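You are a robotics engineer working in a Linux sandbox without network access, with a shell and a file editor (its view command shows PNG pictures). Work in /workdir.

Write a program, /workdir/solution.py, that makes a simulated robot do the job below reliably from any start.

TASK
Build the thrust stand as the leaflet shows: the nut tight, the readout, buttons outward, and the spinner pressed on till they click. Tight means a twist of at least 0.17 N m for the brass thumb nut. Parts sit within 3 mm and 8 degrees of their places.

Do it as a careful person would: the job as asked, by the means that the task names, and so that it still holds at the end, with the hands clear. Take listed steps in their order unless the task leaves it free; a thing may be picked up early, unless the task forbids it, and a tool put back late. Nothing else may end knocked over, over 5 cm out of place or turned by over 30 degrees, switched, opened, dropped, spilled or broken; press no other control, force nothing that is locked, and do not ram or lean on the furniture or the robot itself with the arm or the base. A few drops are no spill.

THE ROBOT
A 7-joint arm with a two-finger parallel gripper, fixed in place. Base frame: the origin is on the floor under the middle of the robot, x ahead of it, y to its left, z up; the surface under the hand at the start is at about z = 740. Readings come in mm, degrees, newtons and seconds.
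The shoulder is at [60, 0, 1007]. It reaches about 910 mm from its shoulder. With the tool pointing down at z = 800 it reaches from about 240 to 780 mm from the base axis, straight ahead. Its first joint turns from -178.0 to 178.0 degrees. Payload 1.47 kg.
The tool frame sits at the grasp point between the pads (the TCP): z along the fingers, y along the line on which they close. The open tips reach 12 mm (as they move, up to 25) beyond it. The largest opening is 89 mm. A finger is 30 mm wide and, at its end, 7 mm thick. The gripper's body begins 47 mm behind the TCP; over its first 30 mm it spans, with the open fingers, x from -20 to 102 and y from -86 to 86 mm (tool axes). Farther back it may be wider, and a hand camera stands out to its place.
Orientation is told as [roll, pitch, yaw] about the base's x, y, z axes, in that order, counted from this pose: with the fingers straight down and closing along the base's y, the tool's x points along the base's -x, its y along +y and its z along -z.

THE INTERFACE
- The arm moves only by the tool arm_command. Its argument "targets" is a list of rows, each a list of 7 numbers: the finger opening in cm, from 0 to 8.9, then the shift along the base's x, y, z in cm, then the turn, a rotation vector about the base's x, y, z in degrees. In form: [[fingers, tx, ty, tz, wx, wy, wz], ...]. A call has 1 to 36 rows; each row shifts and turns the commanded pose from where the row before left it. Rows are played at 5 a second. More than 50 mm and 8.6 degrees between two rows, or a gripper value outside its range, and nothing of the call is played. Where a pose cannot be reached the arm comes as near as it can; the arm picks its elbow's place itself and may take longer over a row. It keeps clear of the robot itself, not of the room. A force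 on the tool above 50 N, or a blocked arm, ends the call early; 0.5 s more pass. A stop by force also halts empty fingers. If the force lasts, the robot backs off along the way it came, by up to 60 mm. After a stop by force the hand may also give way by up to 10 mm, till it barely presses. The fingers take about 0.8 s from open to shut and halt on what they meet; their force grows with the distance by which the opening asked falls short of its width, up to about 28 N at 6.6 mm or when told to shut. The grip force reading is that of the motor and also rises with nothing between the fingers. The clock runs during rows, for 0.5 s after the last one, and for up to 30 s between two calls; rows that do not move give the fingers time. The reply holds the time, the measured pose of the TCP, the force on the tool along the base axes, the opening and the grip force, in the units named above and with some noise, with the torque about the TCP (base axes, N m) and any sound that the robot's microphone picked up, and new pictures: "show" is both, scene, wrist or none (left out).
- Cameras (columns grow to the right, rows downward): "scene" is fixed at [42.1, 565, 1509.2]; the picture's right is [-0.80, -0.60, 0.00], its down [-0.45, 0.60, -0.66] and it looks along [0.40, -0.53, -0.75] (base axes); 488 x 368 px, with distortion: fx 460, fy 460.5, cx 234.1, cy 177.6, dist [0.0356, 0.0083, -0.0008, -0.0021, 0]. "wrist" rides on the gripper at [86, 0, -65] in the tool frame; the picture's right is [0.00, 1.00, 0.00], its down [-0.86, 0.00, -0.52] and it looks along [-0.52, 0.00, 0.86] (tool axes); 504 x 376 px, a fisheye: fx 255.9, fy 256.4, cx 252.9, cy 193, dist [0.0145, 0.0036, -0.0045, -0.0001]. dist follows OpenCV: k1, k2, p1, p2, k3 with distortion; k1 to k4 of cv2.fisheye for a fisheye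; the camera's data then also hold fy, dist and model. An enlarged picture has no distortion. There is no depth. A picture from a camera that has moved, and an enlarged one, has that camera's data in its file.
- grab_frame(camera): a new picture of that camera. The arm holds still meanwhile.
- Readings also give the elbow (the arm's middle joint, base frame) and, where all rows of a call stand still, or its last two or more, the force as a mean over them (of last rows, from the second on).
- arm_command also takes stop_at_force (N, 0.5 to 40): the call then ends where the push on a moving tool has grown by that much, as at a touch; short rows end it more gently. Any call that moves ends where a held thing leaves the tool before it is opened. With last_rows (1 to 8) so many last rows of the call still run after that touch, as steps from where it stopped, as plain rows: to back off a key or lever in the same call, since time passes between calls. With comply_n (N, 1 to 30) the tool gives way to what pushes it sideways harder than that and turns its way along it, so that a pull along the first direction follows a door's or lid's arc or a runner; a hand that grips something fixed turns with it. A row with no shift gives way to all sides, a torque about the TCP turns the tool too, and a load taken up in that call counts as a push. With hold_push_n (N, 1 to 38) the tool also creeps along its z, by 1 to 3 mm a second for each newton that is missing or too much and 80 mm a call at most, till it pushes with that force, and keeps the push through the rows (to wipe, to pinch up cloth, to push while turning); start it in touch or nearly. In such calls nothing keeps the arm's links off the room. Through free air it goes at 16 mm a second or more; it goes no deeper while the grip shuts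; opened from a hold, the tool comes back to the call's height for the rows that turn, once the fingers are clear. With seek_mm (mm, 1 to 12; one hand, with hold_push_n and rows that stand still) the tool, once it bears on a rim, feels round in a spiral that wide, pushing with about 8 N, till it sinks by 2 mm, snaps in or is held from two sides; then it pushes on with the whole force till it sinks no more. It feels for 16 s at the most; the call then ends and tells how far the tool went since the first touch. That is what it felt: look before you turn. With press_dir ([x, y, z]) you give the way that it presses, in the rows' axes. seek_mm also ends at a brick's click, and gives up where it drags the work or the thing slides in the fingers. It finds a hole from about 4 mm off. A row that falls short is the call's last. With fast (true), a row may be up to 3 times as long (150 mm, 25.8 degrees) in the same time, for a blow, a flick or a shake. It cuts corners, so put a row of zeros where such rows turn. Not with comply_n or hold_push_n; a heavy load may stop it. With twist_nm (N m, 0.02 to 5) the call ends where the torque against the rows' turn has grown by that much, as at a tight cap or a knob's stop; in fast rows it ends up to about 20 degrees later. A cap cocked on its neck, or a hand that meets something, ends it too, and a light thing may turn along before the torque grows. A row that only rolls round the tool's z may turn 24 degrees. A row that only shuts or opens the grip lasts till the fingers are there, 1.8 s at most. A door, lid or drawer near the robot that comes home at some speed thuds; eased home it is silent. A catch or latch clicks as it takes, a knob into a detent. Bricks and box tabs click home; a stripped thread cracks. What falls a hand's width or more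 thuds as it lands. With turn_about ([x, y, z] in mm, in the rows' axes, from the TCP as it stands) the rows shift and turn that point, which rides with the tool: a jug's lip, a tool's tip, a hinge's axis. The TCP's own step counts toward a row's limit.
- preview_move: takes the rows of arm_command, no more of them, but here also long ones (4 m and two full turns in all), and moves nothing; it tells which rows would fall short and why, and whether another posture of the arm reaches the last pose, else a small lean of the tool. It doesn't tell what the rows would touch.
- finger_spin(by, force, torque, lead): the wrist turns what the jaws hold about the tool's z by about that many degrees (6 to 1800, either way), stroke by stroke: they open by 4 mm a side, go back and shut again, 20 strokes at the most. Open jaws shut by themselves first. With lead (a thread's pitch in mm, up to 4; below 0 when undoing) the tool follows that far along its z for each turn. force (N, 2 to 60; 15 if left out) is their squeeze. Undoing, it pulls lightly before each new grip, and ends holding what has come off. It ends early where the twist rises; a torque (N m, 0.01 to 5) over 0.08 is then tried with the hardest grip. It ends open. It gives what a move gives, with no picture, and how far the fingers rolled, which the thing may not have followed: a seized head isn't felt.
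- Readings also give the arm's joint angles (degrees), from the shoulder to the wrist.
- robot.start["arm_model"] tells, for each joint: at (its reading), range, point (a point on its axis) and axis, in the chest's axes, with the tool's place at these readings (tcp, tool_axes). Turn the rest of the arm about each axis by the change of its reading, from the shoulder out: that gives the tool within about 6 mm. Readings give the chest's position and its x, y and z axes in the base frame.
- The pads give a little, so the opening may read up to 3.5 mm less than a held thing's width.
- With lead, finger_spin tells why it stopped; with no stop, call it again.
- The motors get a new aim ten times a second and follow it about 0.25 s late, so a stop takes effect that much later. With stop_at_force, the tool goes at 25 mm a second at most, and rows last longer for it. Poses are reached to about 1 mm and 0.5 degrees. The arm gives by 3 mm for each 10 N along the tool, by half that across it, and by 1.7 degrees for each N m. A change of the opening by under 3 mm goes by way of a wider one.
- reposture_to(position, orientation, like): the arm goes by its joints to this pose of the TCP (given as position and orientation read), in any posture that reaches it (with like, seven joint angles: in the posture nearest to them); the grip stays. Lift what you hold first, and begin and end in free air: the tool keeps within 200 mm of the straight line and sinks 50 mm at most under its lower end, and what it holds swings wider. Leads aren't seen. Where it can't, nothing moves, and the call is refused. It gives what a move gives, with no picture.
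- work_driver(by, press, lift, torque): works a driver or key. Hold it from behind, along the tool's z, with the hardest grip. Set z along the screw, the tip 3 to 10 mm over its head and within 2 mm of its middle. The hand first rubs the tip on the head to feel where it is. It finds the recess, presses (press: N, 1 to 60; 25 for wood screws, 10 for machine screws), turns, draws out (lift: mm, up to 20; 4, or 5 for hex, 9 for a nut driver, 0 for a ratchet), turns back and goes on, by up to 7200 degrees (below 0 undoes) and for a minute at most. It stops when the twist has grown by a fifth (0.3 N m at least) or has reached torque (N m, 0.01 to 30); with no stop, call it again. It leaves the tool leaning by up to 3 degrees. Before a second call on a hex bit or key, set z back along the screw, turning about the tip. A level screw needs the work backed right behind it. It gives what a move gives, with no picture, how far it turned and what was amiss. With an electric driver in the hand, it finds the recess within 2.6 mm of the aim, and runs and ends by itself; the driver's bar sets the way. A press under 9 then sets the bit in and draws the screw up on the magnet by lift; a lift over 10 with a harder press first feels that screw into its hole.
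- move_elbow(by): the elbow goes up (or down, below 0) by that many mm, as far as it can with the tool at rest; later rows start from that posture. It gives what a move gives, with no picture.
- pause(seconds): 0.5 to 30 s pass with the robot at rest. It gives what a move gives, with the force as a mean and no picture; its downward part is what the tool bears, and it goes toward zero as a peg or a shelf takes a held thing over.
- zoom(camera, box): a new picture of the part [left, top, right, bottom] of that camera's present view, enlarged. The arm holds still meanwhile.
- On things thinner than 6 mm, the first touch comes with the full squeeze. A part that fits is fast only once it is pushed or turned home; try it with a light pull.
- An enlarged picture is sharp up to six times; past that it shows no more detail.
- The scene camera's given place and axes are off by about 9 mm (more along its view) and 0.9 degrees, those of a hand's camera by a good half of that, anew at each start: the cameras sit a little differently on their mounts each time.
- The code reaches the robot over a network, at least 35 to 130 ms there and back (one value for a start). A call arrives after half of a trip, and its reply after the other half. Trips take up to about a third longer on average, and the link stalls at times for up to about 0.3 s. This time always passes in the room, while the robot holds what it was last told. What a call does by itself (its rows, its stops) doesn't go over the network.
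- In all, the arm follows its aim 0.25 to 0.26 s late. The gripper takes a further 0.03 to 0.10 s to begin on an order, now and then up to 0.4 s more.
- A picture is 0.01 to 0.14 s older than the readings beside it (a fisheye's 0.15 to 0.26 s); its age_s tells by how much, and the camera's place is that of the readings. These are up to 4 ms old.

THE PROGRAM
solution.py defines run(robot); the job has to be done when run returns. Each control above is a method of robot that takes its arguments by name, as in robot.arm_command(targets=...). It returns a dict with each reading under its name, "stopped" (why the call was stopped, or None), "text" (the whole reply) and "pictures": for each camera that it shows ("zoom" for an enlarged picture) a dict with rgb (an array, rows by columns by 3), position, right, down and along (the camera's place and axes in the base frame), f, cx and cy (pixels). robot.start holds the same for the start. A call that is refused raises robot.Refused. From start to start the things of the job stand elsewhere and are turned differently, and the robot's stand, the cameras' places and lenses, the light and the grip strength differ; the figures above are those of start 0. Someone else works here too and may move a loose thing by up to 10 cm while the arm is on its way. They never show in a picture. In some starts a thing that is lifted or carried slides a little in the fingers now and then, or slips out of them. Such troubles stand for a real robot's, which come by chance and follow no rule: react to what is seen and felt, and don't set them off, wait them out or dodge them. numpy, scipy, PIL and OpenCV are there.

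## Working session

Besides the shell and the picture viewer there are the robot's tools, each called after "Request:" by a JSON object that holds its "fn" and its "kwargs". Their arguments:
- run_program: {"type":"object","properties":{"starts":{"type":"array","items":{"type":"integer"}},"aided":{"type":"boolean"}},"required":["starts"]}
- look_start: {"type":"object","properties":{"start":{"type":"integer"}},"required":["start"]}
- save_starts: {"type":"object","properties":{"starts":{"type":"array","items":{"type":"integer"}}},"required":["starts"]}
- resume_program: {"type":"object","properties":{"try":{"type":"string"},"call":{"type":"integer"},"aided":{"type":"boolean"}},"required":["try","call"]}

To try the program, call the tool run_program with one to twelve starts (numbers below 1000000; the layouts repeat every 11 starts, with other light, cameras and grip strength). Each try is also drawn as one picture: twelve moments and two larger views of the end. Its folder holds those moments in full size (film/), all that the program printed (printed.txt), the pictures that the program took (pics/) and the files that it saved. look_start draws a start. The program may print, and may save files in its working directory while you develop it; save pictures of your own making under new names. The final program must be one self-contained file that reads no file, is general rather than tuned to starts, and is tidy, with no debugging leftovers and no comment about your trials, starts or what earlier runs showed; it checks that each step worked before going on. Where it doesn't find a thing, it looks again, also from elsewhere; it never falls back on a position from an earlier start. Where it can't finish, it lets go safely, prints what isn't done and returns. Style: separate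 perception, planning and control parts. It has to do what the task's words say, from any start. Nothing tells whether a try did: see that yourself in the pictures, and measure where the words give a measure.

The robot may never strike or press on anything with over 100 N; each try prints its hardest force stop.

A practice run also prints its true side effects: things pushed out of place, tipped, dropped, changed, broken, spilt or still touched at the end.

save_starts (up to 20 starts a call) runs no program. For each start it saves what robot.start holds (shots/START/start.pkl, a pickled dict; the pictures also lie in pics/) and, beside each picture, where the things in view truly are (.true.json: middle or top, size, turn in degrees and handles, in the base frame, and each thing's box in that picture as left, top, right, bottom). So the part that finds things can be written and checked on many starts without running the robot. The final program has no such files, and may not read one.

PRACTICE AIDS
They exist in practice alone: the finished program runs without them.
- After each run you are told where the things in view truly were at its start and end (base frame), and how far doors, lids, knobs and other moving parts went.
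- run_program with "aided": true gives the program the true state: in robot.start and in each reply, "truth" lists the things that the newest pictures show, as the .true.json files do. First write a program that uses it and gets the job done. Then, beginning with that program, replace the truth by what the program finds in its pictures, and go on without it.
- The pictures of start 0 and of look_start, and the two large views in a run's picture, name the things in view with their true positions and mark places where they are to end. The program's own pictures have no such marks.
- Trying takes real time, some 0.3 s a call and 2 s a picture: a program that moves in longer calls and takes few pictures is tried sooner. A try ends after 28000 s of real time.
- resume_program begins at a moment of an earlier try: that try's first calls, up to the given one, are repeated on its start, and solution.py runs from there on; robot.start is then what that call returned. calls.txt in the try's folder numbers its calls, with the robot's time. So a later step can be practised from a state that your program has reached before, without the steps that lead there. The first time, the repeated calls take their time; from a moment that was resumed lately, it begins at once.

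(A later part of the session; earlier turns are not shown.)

```bash
cd /workdir; echo == 22; awk '/ACCEPT motor$/{f=1} f' runs/024_start22/log.txt | grep -vE "sight|confirm" | cut -c1-170 | head -90
```

```text
== 22
[1325   952 #422] ACCEPT motor
[1338   961 #428] inspect propeller [543.1 -40.5 751.5   0.    0.  105.8] [0.68 0.64] [425, 428] 
[1350   970 #434] inspect spinner [481.  -99.  747.8  -0.    0.    1. ] [0.7  0.74] [431, 434] 
[1351   970 #434] move propeller FIT 14.8 32.8 tilt 0 0 at [ 0.  0. 27.]
[1359   979 #438]    feel False err [-0.76 -0.15  0.04] F [0.1, -0.4, -0.4] w 32.8 
[1361   980 #439]    shut 15.2 27.1 [1.4, 0.7, 1.0] [  11.   21.  -15.  126.    9.   35. -117.]
[1373   988 #444]  base [451.5 138.9 747.8   0.   -0.  -89.1] [0.63 0.16] 0.48
[1375   988 #445]  held  445 0.57 0.54 shift [-0.02 -0.33 -0.3 ] turn [0.14 0.06 0.12]
[1377   991 #446]    start off [ 0.11  0.81 23.9 ] [ 21.  -6.  -5. 128.  -1.  58. -99.]
[1385   995 #447]    feel True  F [-0.5, 0.5, 0.2] w 15.2 off [ 0.11  0.31 -0.1 ]
[1399  1008 #455] inspect propeller [473.3 115.7 893.4   0.    0.  115.8] [0.59 0.66] [452, 455] [ 0.33  0.37  0.   24.88]
[1399  1008 #455] SWING_PROPELLER
[1404  1015 #458]    feel False err [ 0.1  -0.45  0.92] F [0.0, 0.6, 0.1] w 26.4 
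[1405  1016 #459]    feel False err [-0.37 -0.22  0.62] F [0.4, -0.8, 0.1] w 26.4 
[1408  1017 #460]    feel False err [ 0.22 -0.15  0.42] F [-0.3, 0.7, 0.0] w 26.4 
[1410  1018 #461]    feel False err [-0.71 -0.53  0.42] F [0.3, 0.3, -0.8] w 26.4 
[1425  1031 #470] inspect propeller [473.1 115.3 893.    0.    0.   92.7] [0.65 0.65] [467, 470] [0.1  0.   0.   1.78]
[1425  1031 #470] ACCEPT propeller
[1435  1040 #476] inspect spinner [481.  -99.1 747.8   0.    0.    1.4] [0.73 0.72] [473, 476] 
[1438  1040 #476] move spinner FIT 20 38.0 tilt 0 0 at [ 0.  0. 27.]
[1452  1058 #481]    feel False err [ 0.88  0.14 -0.05] F [0.1, 0.7, -0.2] w 38.3 
[1453  1059 #482]    shut 19.9 28.0 [-0.4, -0.1, 0.5] [   7.   14.  -20.  136.    9.   31. -171.]
[1465  1067 #484]    note  thud [9.4, -8.5, -11.9, 129.5, -2.4, 58.9, -109.8] 33.7 [478.1, -23.0, 946.9]
[1466  1068 #485]    shut 0.0 22.2 [-0.5, -0.3, 0.0] [   9.   -8.  -12.  129.   -2.   59. -110.]
[1466  1068 #485] TROUBLE TEST DROP go fit
[1480  1079 #493] inspect propeller [473.5 115.3 893.2   0.    0.   92.7] [0.65 0.59] [490, 493] [0.37 0.18 0.   1.75]
[1480  1079 #493] overlook 4
[1520  1108 #513] inspect spinner [ 585.9 -162.5  752.4 -180.   -76.  -149. ] [0.72 0.56] [510, 513] 
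[1521  1108 #513] move spinner DOWN [433.5 -98.5 760.4 180.  -76.  -14.8] 20 38.0 tilt 1 1 at [20. -0.  2.]
[1535  1126 #518]    feel False err [ 1.17 -0.3  -0.36] F [0.2, 0.6, -0.2] w 38.0 
[1536  1127 #519]    shut 20.1 28.7 [0.0, -0.3, -0.3] [  5.  33. -24. 109.  19.  42. 118.]
[1552  1136 #523]  held  523 0.54 0.4 shift [-0.02 -0.34  1.27] turn [ 0.03  0.27 -0.11]
[1558  1141 #525]    feel True  F [-0.6, 0.9, 1.0] w 20.1 
[1574  1154 #534] inspect spinner [434.6 -99.1 760.4 180.  -76.  -13.6] [0.69 0.64] [531, 534] 
[1581  1154 #534] move spinner DOWN [433.5 -98.5 760.4 180.  -76.  -14.8] 20 38.0 tilt 1 1 at [20. -0.  2.]
[1595  1171 #538]    feel False err [0.67 0.24 0.84] F [0.5, -0.6, -0.4] w 38.1 
[1597  1173 #539]    shut 19.9 27.6 [-0.1, 0.8, -0.5] [ -0.   7. -14. 146.   3.  27.  -4.]
[1606  1178 #543]  held  543 0.56 0.42 shift [-0.02 -0.2   1.21] turn [ 0.02  0.27 -0.07]
[1612  1183 #545]    feel True  F [-0.6, -0.8, 0.5] w 19.9 
[1627  1196 #554] inspect spinner [433.7 -98.7 760.4 180.  -76.  -14. ] [0.61 0.61] [551, 554] 
[1637  1196 #554] move spinner DOWN [433.5 -98.5 760.4 180.  -76.  -14.8] 20 38.0 tilt 1 1 at [20. -0.  2.]
[1650  1214 #558]    feel False err [-0.54 -0.2  -1.3 ] F [0.7, 0.1, 0.3] w 38.2 
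[1652  1215 #559]    shut 20.2 27.6 [0.6, 0.8, 1.4] [  1.   7. -16. 145.   4.  28.  -3.]
[1661  1220 #563]  held  563 0.56 0.51 shift [-0.03 -0.18 -0.16] turn [ 0.02  0.7  -0.09]
[1668  1225 #565]    feel True  F [-2.2, 0.0, 0.8] w 20.2 
[1683  1238 #574] inspect spinner [ 434.   -99.2  760.4 -180.   -76.   -14.1] [0.67 0.63] [571, 574] 
[1690  1238 #574] move spinner DOWN [433.5 -98.5 760.4 180.  -76.  -14.8] 20 38.0 tilt 1 1 at [20. -0.  2.]
[1703  1255 #578]    feel False err [-0.02  0.28  0.54] F [-0.5, -1.0, 0.7] w 38.3 
[1705  1256 #579]    shut 19.7 27.8 [-0.3, -0.7, -0.3] [  3.   7. -17. 146.   5.  27.  -4.]
[1715  1261 #583]  held  583 0.53 0.42 shift [-0.04 -0.19  1.16] turn [ 0.02  0.35 -0.08]
[1721  1266 #585]    feel True  F [-0.3, 0.4, -0.6] w 19.7 
[1734  1279 #594] inspect spinner [433.2 -98.5 760.4 180.  -76.  -14.5] [0.5  0.68] [591, 594] 
[1742  1279 #594] move spinner DOWN [433.5 -98.5 760.4 180.  -76.  -14.8] 20 38.0 tilt 1 1 at [20. -0.  2.]
[1755  1296 #598]    feel False err [ 0.74 -0.55  0.54] F [-0.1, -0.6, -0.1] w 38.4 
[1757  1298 #599]    shut 19.9 28.0 [-0.2, -0.1, -0.2] [  4.   7. -18. 146.   4.  27.  -4.]
[1766  1303 #603]  held  603 0.56 0.37 shift [-0.03 -0.21  1.5 ] turn [ 0.03  0.33 -0.09]
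[1771  1308 #605]    feel True  F [-0.4, 0.4, 1.0] w 19.9 
[1784  1320 #614] inspect spinner [433.8 -99.2 760.4 180.  -76.  -13.7] [0.71 0.65] [611, 614] 
[1792  1320 #614] move spinner DOWN [433.5 -98.5 760.4 180.  -76.  -14.8] 20 38.0 tilt 1 1 at [20. -0.  2.]
[1806  1338 #618]    feel False err [-0.02 -0.75 -0.06] F [-0.2, 0.6, -0.2] w 38.1 
[1808  1339 #619]    shut 20.1 28.0 [-0.2, -0.1, 0.3] [  5.   7. -19. 146.   5.  27.  -5.]
[1817  1344 #623]  held  623 0.54 0.36 shift [-0.04 -0.29  1.47] turn [ 0.04  0.46 -0.13]
[1823  1349 #625]    feel True  F [-0.1, -0.5, 0.1] w 20.1 
[1838  1362 #634] inspect spinner [433.2 -98.5 760.4 180.  -76.  -13.7] [0.68 0.67] [631, 634] 
[1846  1362 #634] move spinner DOWN [433.5 -98.5 760.4 180.  -76.  -14.8] 20 38.0 tilt 1 1 at [20. -0.  2.]
[1860  1380 #638]    feel False err [0.42 1.09 0.04] F [0.0, -0.5, -0.2] w 38.0 
[1862  1381 #639]    shut 20.0 27.8 [-0.4, -0.3, 0.4] [  6.   7. -20. 146.   5.  27.  -5.]
[1871  1386 #643]  held  643 0.54 0.39 shift [-0.01 -0.17  1.23] turn [ 0.03  0.48 -0.09]
[1876  1391 #645]    feel True  F [-1.2, 0.4, 0.6] w 20.0 
[1891  1404 #654] inspect spinner [433.8 -98.6 759.4 180.  -74.6 -14.4] [0.77 0.72] [651, 654] 
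[1897  1404 #654] move spinner DOWN [433.5 -98.5 760.4 180.  -76.  -14.8] 20 38.0 tilt 0 1 at [20. -0.  2.]
[1907  1420 #658]    feel False err [-0.73  0.66 -0.29] F [-0.1, -1.2, 0.3] w 38.2 
[1909  1421 #659]    shut 20.0 27.9 [-0.7, 0.2, -0.2] [  6.   8. -20. 145.   6.  29.  -5.]
[1916  1426 #663]  held  663 0.52 0.46 shift [-0.03 -0.35 -0.35] turn [ 0.03  0.74 -0.11]
[1921  1431 #665]    feel True  F [-0.3, 0.0, 0.2] w 20.0 
[1934  1444 #674] inspect spinner [433.4 -97.9 760.4 180.  -76.  -13.3] [0.66 0.61] [671, 674] 
[1941  1444 #674] move spinner DOWN [433.5 -98.5 760.4 180.  -76.  -14.8] 20 38.0 tilt 1 1 at [20. -0.  2.]
[1952  1462 #678]    feel False err [-0.53 -0.06  0.84] F [0.1, 0.1, 0.0] w 37.6 
[1953  1463 #679]    shut 20.4 27.3 [0.2, 0.1, 0.5] [  7.   7. -21. 146.   5.  27.  -5.]
[1961  1468 #683]  held  683 0.54 0.46 shift [-0.04 -0.24  0.98] turn [ 0.03  0.31 -0.1 ]
[1966  1473 #685]    feel True  F [-0.6, 0.3, 1.0] w 20.4 
[1977  1486 #694] inspect spinner [433.1 -99.6 759.3 180.  -74.6 -13.7] [0.77 0.71] [691, 694] 
[1983  1486 #694] move spinner DOWN [433.5 -98.5 760.4 180.  -76.  -14.8] 20 38.0 tilt 0 1 at [20. -0.  2.]
[1993  1502 #698]    feel False err [0.97 0.01 0.42] F [1.0, 0.7, -0.2] w 38.2 
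[1994  1503 #699]    shut 20.0 28.0 [0.8, -0.3, 0.5] [  7.   8. -21. 144.   5.  29.  -5.]
[2002  1508 #703]  held  703 0.56 0.54 shift [-0.01 -0.15  0.36] turn [ 0.03  0.58 -0.09]
[2007  1513 #705]    feel True  F [0.1, -0.5, 0.2] w 20.0 
[2020  1526 #714] inspect spinner [434.7 -99.2 760.4 180.  -76.  -14.4] [0.65 0.64] [711, 714] 
[2027  1526 #714] move spinner DOWN [433.5 -98.5 760.4 180.  -76.  -14.8] 20 38.0 tilt 1 1 at [20. -0.  2.]
[2038  1543 #718]    feel False err [0.62 0.65 0.04] F [0.2, -0.3, -0.3] w 37.8 
```

```bash
cd /workdir && echo == 15; awk '/ACCEPT motor$/{f=1} f' runs/024_start15/log.txt | grep -vE "confirm" | cut -c1-170 | head -70; echo == 19;  awk '/ACCEPT motor$/{f=1} f' runs/024_start19/log.txt | grep -vE "confirm" | cut -c1-170 | head -50; echo == 11;  awk '/ACCEPT thumb/{f=1} f' runs/024_start11/log.txt | grep -vE "confirm" | cut -c1-170 | head -40
```

```text
== 15
[1187   853 #380] ACCEPT motor
[1201   862 #386] inspect propeller [568.1  78.1 751.6  -0.   -0.  103.3] [0.64 0.68] [383, 386] 
[1203   862 #386] move propeller FIT 14.8 32.8 tilt 0 0 at [ 0.  0. 27.]
[1214   873 #390]    feel False err [-0.99  0.42  0.5 ] F [0.3, 0.1, -0.3] w 32.9 
[1216   874 #391]    shut 15.0 28.4 [0.0, 0.4, 0.1] [ 19.  25. -10. 118.   7.  38.  81.]
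[1223   880 #393]    note  thud [25.5, -3.4, -7.7, 128.3, -0.8, 55.0, 90.4] 29.0 [475.7, 131.9, 923.1]
[1225   881 #394]    shut 0.0 22.2 [0.1, 0.2, -0.6] [ 26.  -3.  -8. 128.  -1.  55.  90.]
[1225   881 #394] TROUBLE TEST DROP go fit
[1241   893 #402] inspect motor [504.3 235.4 855.7  -0.   -0.  -93. ] [0.6  0.61] [399, 402] [ 0.68 -0.01  0.    0.24]
[1241   893 #402] overlook 4
[1263   908 #415]  sight propeller 0.74 [506.2  93.1 746.9  -0.   -0.   99.9] 406
[1280   922 #423] inspect propeller [506.7  92.5 747.6  -0.   -0.   99.9] [0.64 0.68] [418, 423] 
[1282   922 #423] move propeller FIT 14.8 32.8 tilt 0 0 at [ 0.  0. 27.]
[1295   939 #428]    feel False err [-0.52  0.83 -0.18] F [0.5, 0.2, -0.2] w 33.2 
[1297   941 #429]    shut 14.7 27.7 [-0.1, -0.4, 0.2] [ 23.  17. -11. 132.   6.  32.  88.]
[1310   949 #434]  base [482.7 260.7 747.6   0.    0.  -91.7] [-0.54  0.5 ] 0.55
[1313   949 #435]  held  435 0.54 0.52 shift [-0.02 -0.14 -0.45] turn [-0.01  0.35 -0.25]
[1315   952 #436]    start off [-0.31  0.52 23.72] [ 31.   8.  -3. 112.   0.  61.  95.]
[1321   955 #437]    feel True  F [-0.3, 0.4, 0.8] w 14.7 off [ 0.49  0.42 -0.28]
[1336   968 #445] inspect propeller [504.7 235.6 893.5   0.    0.  113.3] [0.63 0.58] [442, 445] [ 0.5   0.1   0.   25.07]
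[1336   968 #445] SWING_PROPELLER
[1342   975 #448]    feel False err [-1.06 -0.43  0.93] F [0.3, -0.7, -0.9] w 26.1 
[1343   976 #449]    feel False err [-1.07 -0.46  0.63] F [-0.1, 1.4, 0.5] w 26.1 
[1346   978 #450]    feel False err [-0.67 -0.25  0.63] F [-0.4, -0.6, 1.0] w 26.1 
[1348   979 #451]    feel False err [-0.69 -0.52  0.63] F [-0.2, -0.7, -0.1] w 26.1 
[1365   994 #460] inspect propeller [504.6 235.7 893.5   0.    0.   86.9] [0.56 0.64] [457, 460] [0.47 0.07 0.   1.4 ]
[1365   994 #460] ACCEPT propeller
[1377  1003 #466] inspect spinner [473.8 370.3 747.6  -0.   -0.   -2.2] [0.76 0.74] [463, 466] 
[1378  1003 #466] move spinner FIT 20 38.0 tilt 0 0 at [ 0.  0. 27.]
[1388  1013 #470]    feel False err [-0.58 -0.87  0.1 ] F [-0.2, -0.2, -0.4] w 37.6 
[1390  1015 #471]    shut 19.6 27.5 [0.5, 0.6, -0.6] [ 30.  32.  14. 108. -11.  42. -38.]
[1396  1021 #473]    note  thud [22.8, 8.9, 9.4, 108.2, -1.6, 63.2, -10.4] 34.0 [496.2, 269.1, 955.7]
[1398  1022 #474]    shut 0.2 22.4 [0.2, -0.7, -0.2] [ 23.   9.   9. 108.  -2.  63. -10.]
[1398  1022 #474] TROUBLE TEST DROP go fit
[1411  1034 #482] inspect propeller [504.2 235.3 893.6   0.    0.   86.9] [0.59 0.64] [479, 482] [0.14 0.24 0.   1.4 ]
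[1411  1034 #482] overlook 4
[1438  1056 #495]  sight spinner 0.56 [473.7 304.2 794.9 149.2 -37.1  23.8] 486
[1456  1072 #502] inspect spinner FAILED [473.7 304.2 794.9 180.  -46.7 -20.9] 0.3 [498, 502]
[1463  1072 #502]  sight spinner 0.21 [472.  317.7 779.2   7.7 -19.2  -2.4] 486
[1494  1100 #512] inspect spinner [494.  302.8 785.3   0.  -87.9   2.1] [0.   0.65 0.45] [505, 509, 512] 
[1497  1100 #512] move NONE
[1507  1100 #512] RAKE spinner [471.3 287.  820.4 180.   35.  122.1] [469.6 332.  820.4 180.   35.  122.1]
[1521  1121 #516]    feel False err [ 0.25 -0.56  0.14] F [0.8, 0.7, -0.4] w 0.2 
[1524  1124 #517]    feel False err [ 0.27  0.67 -0.36] F [-0.2, 0.1, 0.5] w 0.2 
[1544  1140 #526] inspect spinner FAILED [493.  334.8 785.    0.  -87.9   2.1] 0.08 [521, 526]
[1544  1140 #526] overlook 4
[1571  1158 #539]  sight spinner 0.53 [481.7 297.  772.5 -15.7  -0.    0.2] 530
[1603  1184 #549] inspect spinner FAILED [481.7 297.  772.5 -15.7  -0.    0.2] 0.14 [542, 546, 549]
[1615  1184 #549]  sight spinner 0.07 [531.5 196.7 795.2  -0.    0.   -0.1] 530
[1615  1184 #549] overlook 10
[1684  1242 #581]  sight spinner 0.48 [478.8 298.  776.2 -14.9  17.2  -2.6] 554
[1705  1262 #587] inspect spinner [494.4 299.2 779.7  -0.  -82.5   1.1] [0.66 0.67] [584, 587] 
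[1708  1262 #587] move NONE
[1718  1262 #587] RAKE spinner [464.2 268.6 807.4 130.    0.   91.1] [463.3 313.6 807.4 130.    0.   91.1]
[1735  1287 #591]    feel False err [-0.06 -1.13 -0.35] F [0.0, -1.0, -0.2] w 0.1 
[1740  1291 #592]    feel False err [-1.01 -0.52  0.25] F [-0.8, 0.2, -0.6] w 0.1 
[1776  1321 #606] inspect spinner FAILED [493.1 330.3 779.9  -0.  -82.5   1.1] 0.23 [597, 601, 606]
[1776  1321 #606] overlook 4
[1799  1342 #619]  sight spinner 0.63 [481.2 300.8 778.  -13.4  -2.    0.4] 610
[1814  1352 #625] inspect spinner [492.9 301.1 776.8   0.  -75.8  -1.4] [0.56 0.65] [622, 625] 
[1818  1352 #625] move NONE
[1855  1352 #625] TROUBLE there is no way to take it advance build
[1883  1394 #632] inspect propeller [504.5 235.7 893.6   0.    0.   86.8] [0.6  0.56] [629, 632] [0.4  0.15 0.   1.47]
[1899  1412 #639] inspect spinner [492.9 301.  776.7  -0.  -77.8  -1.6] [0.55 0.66] [635, 639] 
[1903  1412 #639] move NONE
[1932  1412 #639] TROUBLE there is no way to take it advance build
[1955  1453 #646] inspect propeller [504.4 235.4 893.8   0.    0.   86.9] [0.65 0.57] [643, 646] [0.11 0.38 0.   1.39]
[1971  1471 #653] inspect spinner [493.  301.  776.9  -0.  -78.5  -2.8] [0.54 0.69] [649, 653] 
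[1974  1471 #653] move NONE
[2004  1471 #653] TROUBLE there is no way to take it advance build
== 19
[1316   898 #407] ACCEPT motor
[1327   907 #413] inspect propeller [531.1 -44.7 751.7   0.    0.  104.6] [0.65 0.66] [410, 413] 
[1341   918 #420] inspect spinner [447.  -17.8 748.   -0.    0.    0.1] [0.75 0.7 ] [417, 420] 
[1342   918 #420] move propeller FIT 14.8 32.8 tilt 0 0 at [ 0.  0. 27.]
[1352   930 #424]    feel False err [-1.66 -0.92  2.31] F [0.0, 0.2, -0.1] w 32.7 
[1354   932 #425]    shut 15.2 28.2 [1.1, 0.6, -0.9] [  -1.   18.   -5.  128.    3.   34. -112.]
[1363   939 #428]    shut 0.0 22.6 [0.3, 0.5, -0.4] [  5.  -6.   0. 130.  -0.  56. -77.]
[1363   939 #428] TROUBLE TEST DROP go fit
[1377   951 #436] inspect motor [463.2 111.3 855.5  -0.   -0.   -0.6] [0.66 0.68] [433, 436] [ 0.35 -0.4   0.    0.18]
[1377   951 #436] overlook 4
[1399   963 #446]  sight propeller 0.61 [481.8  35.4 757.8 -19.3 -11.3  71.9] 440
[1422   984 #453] inspect propeller [481.5  35.6 757.  -19.1 -11.3  71.8] [0.73 0.55] [449, 453] 
[1424   984 #453] move propeller DOWN [ 491.5  314.9  748.     0.     0.  -143.9] 14.8 23.8 tilt 19 15 at [-4.  0. 30.]
[1437   998 #457]    feel True  F [-0.2, 0.4, -0.3] w 23.9 
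[1439  1000 #458] TROUBLE the fingers met something on the way to it carry_out bring
[1451  1011 #465] inspect motor [463.2 111.2 855.6  -0.    0.   -0.4] [0.62 0.67] [462, 465] [ 0.29 -0.23  0.    0.01]
[1464  1021 #471] inspect propeller [481.4  35.2 757.  -19.6 -10.5  71.6] [0.56 0.73] [468, 471] 
[1466  1021 #471] move propeller DOWN [ 491.5  314.9  748.     0.     0.  -143.9] 14.8 23.8 tilt 20 15 at [-4.  0. 30.]
[1475  1029 #475]    feel True  F [0.6, 0.5, 0.2] w 23.5 
[1477  1031 #476] TROUBLE the fingers met something on the way to it carry_out bring
[1490  1042 #483] inspect motor [463.3 111.2 855.5  -0.    0.   -0.3] [0.59 0.66] [480, 483] [ 0.34 -0.41  0.    0.12]
[1501  1052 #489] inspect propeller [481.6  35.3 756.9 -19.6 -10.7  71.6] [0.57 0.71] [486, 489] 
[1506  1052 #489] move propeller DOWN [ 491.5  314.9  748.     0.     0.  -143.9] 14.8 23.8 tilt 20 15 at [-4.  0. 30.]
[1514  1061 #493]    feel True  F [0.0, 0.7, -0.2] w 23.3 
[1516  1062 #494] TROUBLE the fingers met something on the way to it carry_out bring
[1529  1074 #501] inspect motor [463.  111.2 855.5  -0.   -0.   -0.3] [0.51 0.65] [498, 501] [ 0.13 -0.41  0.    0.15]
[1540  1084 #507] inspect propeller [481.6  35.3 757.1 -19.6 -10.5  71.5] [0.55 0.71] [504, 507] 
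[1544  1084 #507] move propeller DOWN [ 491.5  314.9  748.     0.     0.  -143.9] 14.8 23.8 tilt 20 15 at [-4.  0. 30.]
[1553  1092 #511]    feel True  F [0.3, 0.0, 0.5] w 23.8 
[1556  1094 #512] TROUBLE the fingers met something on the way to it carry_out bring
[1569  1105 #519] inspect motor [463.2 111.5 855.3  -0.    0.   -0.1] [0.58 0.63] [516, 519] [ 0.48 -0.56  0.    0.32]
[1581  1116 #526] inspect propeller [481.5  35.2 756.8 -19.8 -10.9  71.5] [0.56 0.71] [522, 526] 
[1583  1116 #526] move propeller DOWN [ 491.5  314.9  748.     0.     0.  -143.9] 14.8 23.8 tilt 20 15 at [-4.  0. 30.]
[1588  1123 #528] twisted [ 120.3   27.9 -138.   114.5   30.    86.4   92.2]
[1591  1127 #529] REPOSTURE [  2.5 -14.8  -0.1 110.5  -0.2  84.4   0.4]
[1600  1135 #533]    feel True  F [0.4, -0.4, -0.7] w 23.1 
[1603  1137 #534] TROUBLE the fingers met something on the way to it carry_out bring
[1616  1148 #541] inspect motor [463.2 111.5 855.4  -0.    0.   -0.3] [0.58 0.66] [538, 541] [ 0.42 -0.48  0.    0.1 ]
[1629  1159 #547] inspect propeller [481.4  35.1 756.9 -19.5 -10.5  71.5] [0.55 0.71] [544, 547] 
[1633  1159 #547] move propeller DOWN [ 491.5  314.9  748.     0.     0.  -143.9] 14.8 23.8 tilt 20 15 at [-4.  0. 30.]
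[1642  1167 #551]    feel True  F [-1.3, 0.2, 1.1] w 24.1 
[1644  1169 #552] TROUBLE the fingers met something on the way to it carry_out bring
[1656  1180 #559] inspect motor [463.1 111.5 855.4  -0.   -0.   -0.3] [0.55 0.66] [556, 559] [ 0.39 -0.44  0.    0.1 ]
[1668  1190 #565] inspect propeller [481.4  35.2 756.9 -19.5 -10.9  71.5] [0.56 0.71] [562, 565] 
[1670  1190 #565] move propeller DOWN [ 491.5  314.9  748.     0.     0.  -143.9] 14.8 23.8 tilt 19 15 at [-4.  0. 30.]
[1679  1199 #569]    feel True  F [-1.0, 0.5, 0.3] w 23.1 
[1682  1200 #570] TROUBLE the fingers met something on the way to it carry_out bring
== 11
[ 922   626 #258] ACCEPT thumb nut
[ 931   635 #264] inspect load cell [470.7 148.1 775.4  -0.    0.  -88.7] [0.66 0.67] [261, 264] [ 0.53 -0.38  0.    0.55]
[ 941   644 #270] inspect motor post [347.8  49.5 747.8   0.    0.   36.8] [0.69 0.7 ] [267, 270] 
[ 952   653 #276] inspect motor [355.3 126.7 747.8  -0.   -0.   92.1] [0.59 0.69] [273, 276] 
[ 953   653 #276] move motor post FIT 22 40.0 tilt 0 0 at [ 0.  0. 60.]
[ 960   663 #280]    feel False err [ 0.59 -1.35 -0.16] F [-0.3, -0.4, -0.1] w 39.6 
[ 962   664 #281]    shut 22.2 28.2 [-0.3, 0.1, 0.1] [ 20. -17. -12. 164.  -6.  32.  69.]
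[ 968   670 #284]    shut 0.0 22.2 [1.3, -0.5, -0.1] [ 28. -15. -16. 146.  -5.  49.  44.]
[ 968   670 #284] TROUBLE TEST DROP go fit
[ 970   674 #286] overlook 4
[ 986   684 #296]  sight motor post 0.59 [ 350.7   76.5  760.9   33.5  -69.8 -175.2] 290
[1000   698 #302] inspect motor post [ 350.2   75.8  760.6   37.3  -68.9 -179.2] [0.64 0.62] [299, 302] 
[1006   698 #302] move NONE
[1068   698 #302] RAKE motor post [377.3  50.5 792.6 180.  -20.   85.1] [340.4  76.2 792.6 180.  -20.   85.1]
[1099   741 #306]    feel False err [0.6  1.37 1.62] F [-0.3, -1.0, 0.7] w 0.1 
[1109   744 #307]    feel True  F [-0.6, -1.0, 1.3] w 0.1 
[1132   756 #315] inspect motor post [340.2  86.8 762.3 -66.6 -62.2 -67.2] [0.57 0.69] [312, 315] 
[1136   756 #315] move NONE
[1160   778 #321] inspect motor [349.4 135.2 747.8  -0.    0.    7.8] [0.61 0.64] [318, 321] 
[1168   778 #321] move NONE
[1168   778 #321] TROUBLE there is no way to take it advance build
[1187   798 #328] inspect motor post [340.2  86.7 761.8 -66.6 -61.9 -67.1] [0.72 0.66] [325, 328] 
[1191   798 #328] move NONE
[1250   837 #334] inspect motor [349.2 135.3 747.8  -0.    0.    7.9] [0.65 0.66] [331, 334] 
[1257   837 #334] move NONE
[1257   837 #334] TROUBLE there is no way to take it advance build
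[1275   855 #341] inspect motor post [340.3  86.8 761.9 -67.8 -61.2 -65.9] [0.72 0.58] [338, 341] 
[1278   855 #341] move NONE
[1331   893 #347] inspect motor [349.2 135.3 747.8   0.    0.    7.9] [0.63 0.67] [344, 347] 
[1338   893 #347] move NONE
[1338   893 #347] TROUBLE there is no way to take it advance build
[1356   912 #354] inspect motor post [340.4  86.9 762.  -66.4 -62.  -67.3] [0.73 0.65] [351, 354] 
[1359   912 #354] move NONE
[1413   950 #360] inspect motor [349.3 135.2 747.8  -0.    0.    7.8] [0.64 0.64] [357, 360] 
[1421   950 #360] move NONE
[1421   950 #360] TROUBLE there is no way to take it advance build
[1437   968 #367] inspect motor post [340.4  86.6 761.5 -66.9 -62.1 -66.9] [0.71 0.6 ] [364, 367] 
[1442   968 #367] move NONE
[1501  1006 #373] inspect motor [349.3 135.3 747.8   0.    0.    7.8] [0.64 0.66] [370, 373] 
[1512  1006 #373] move NONE
```

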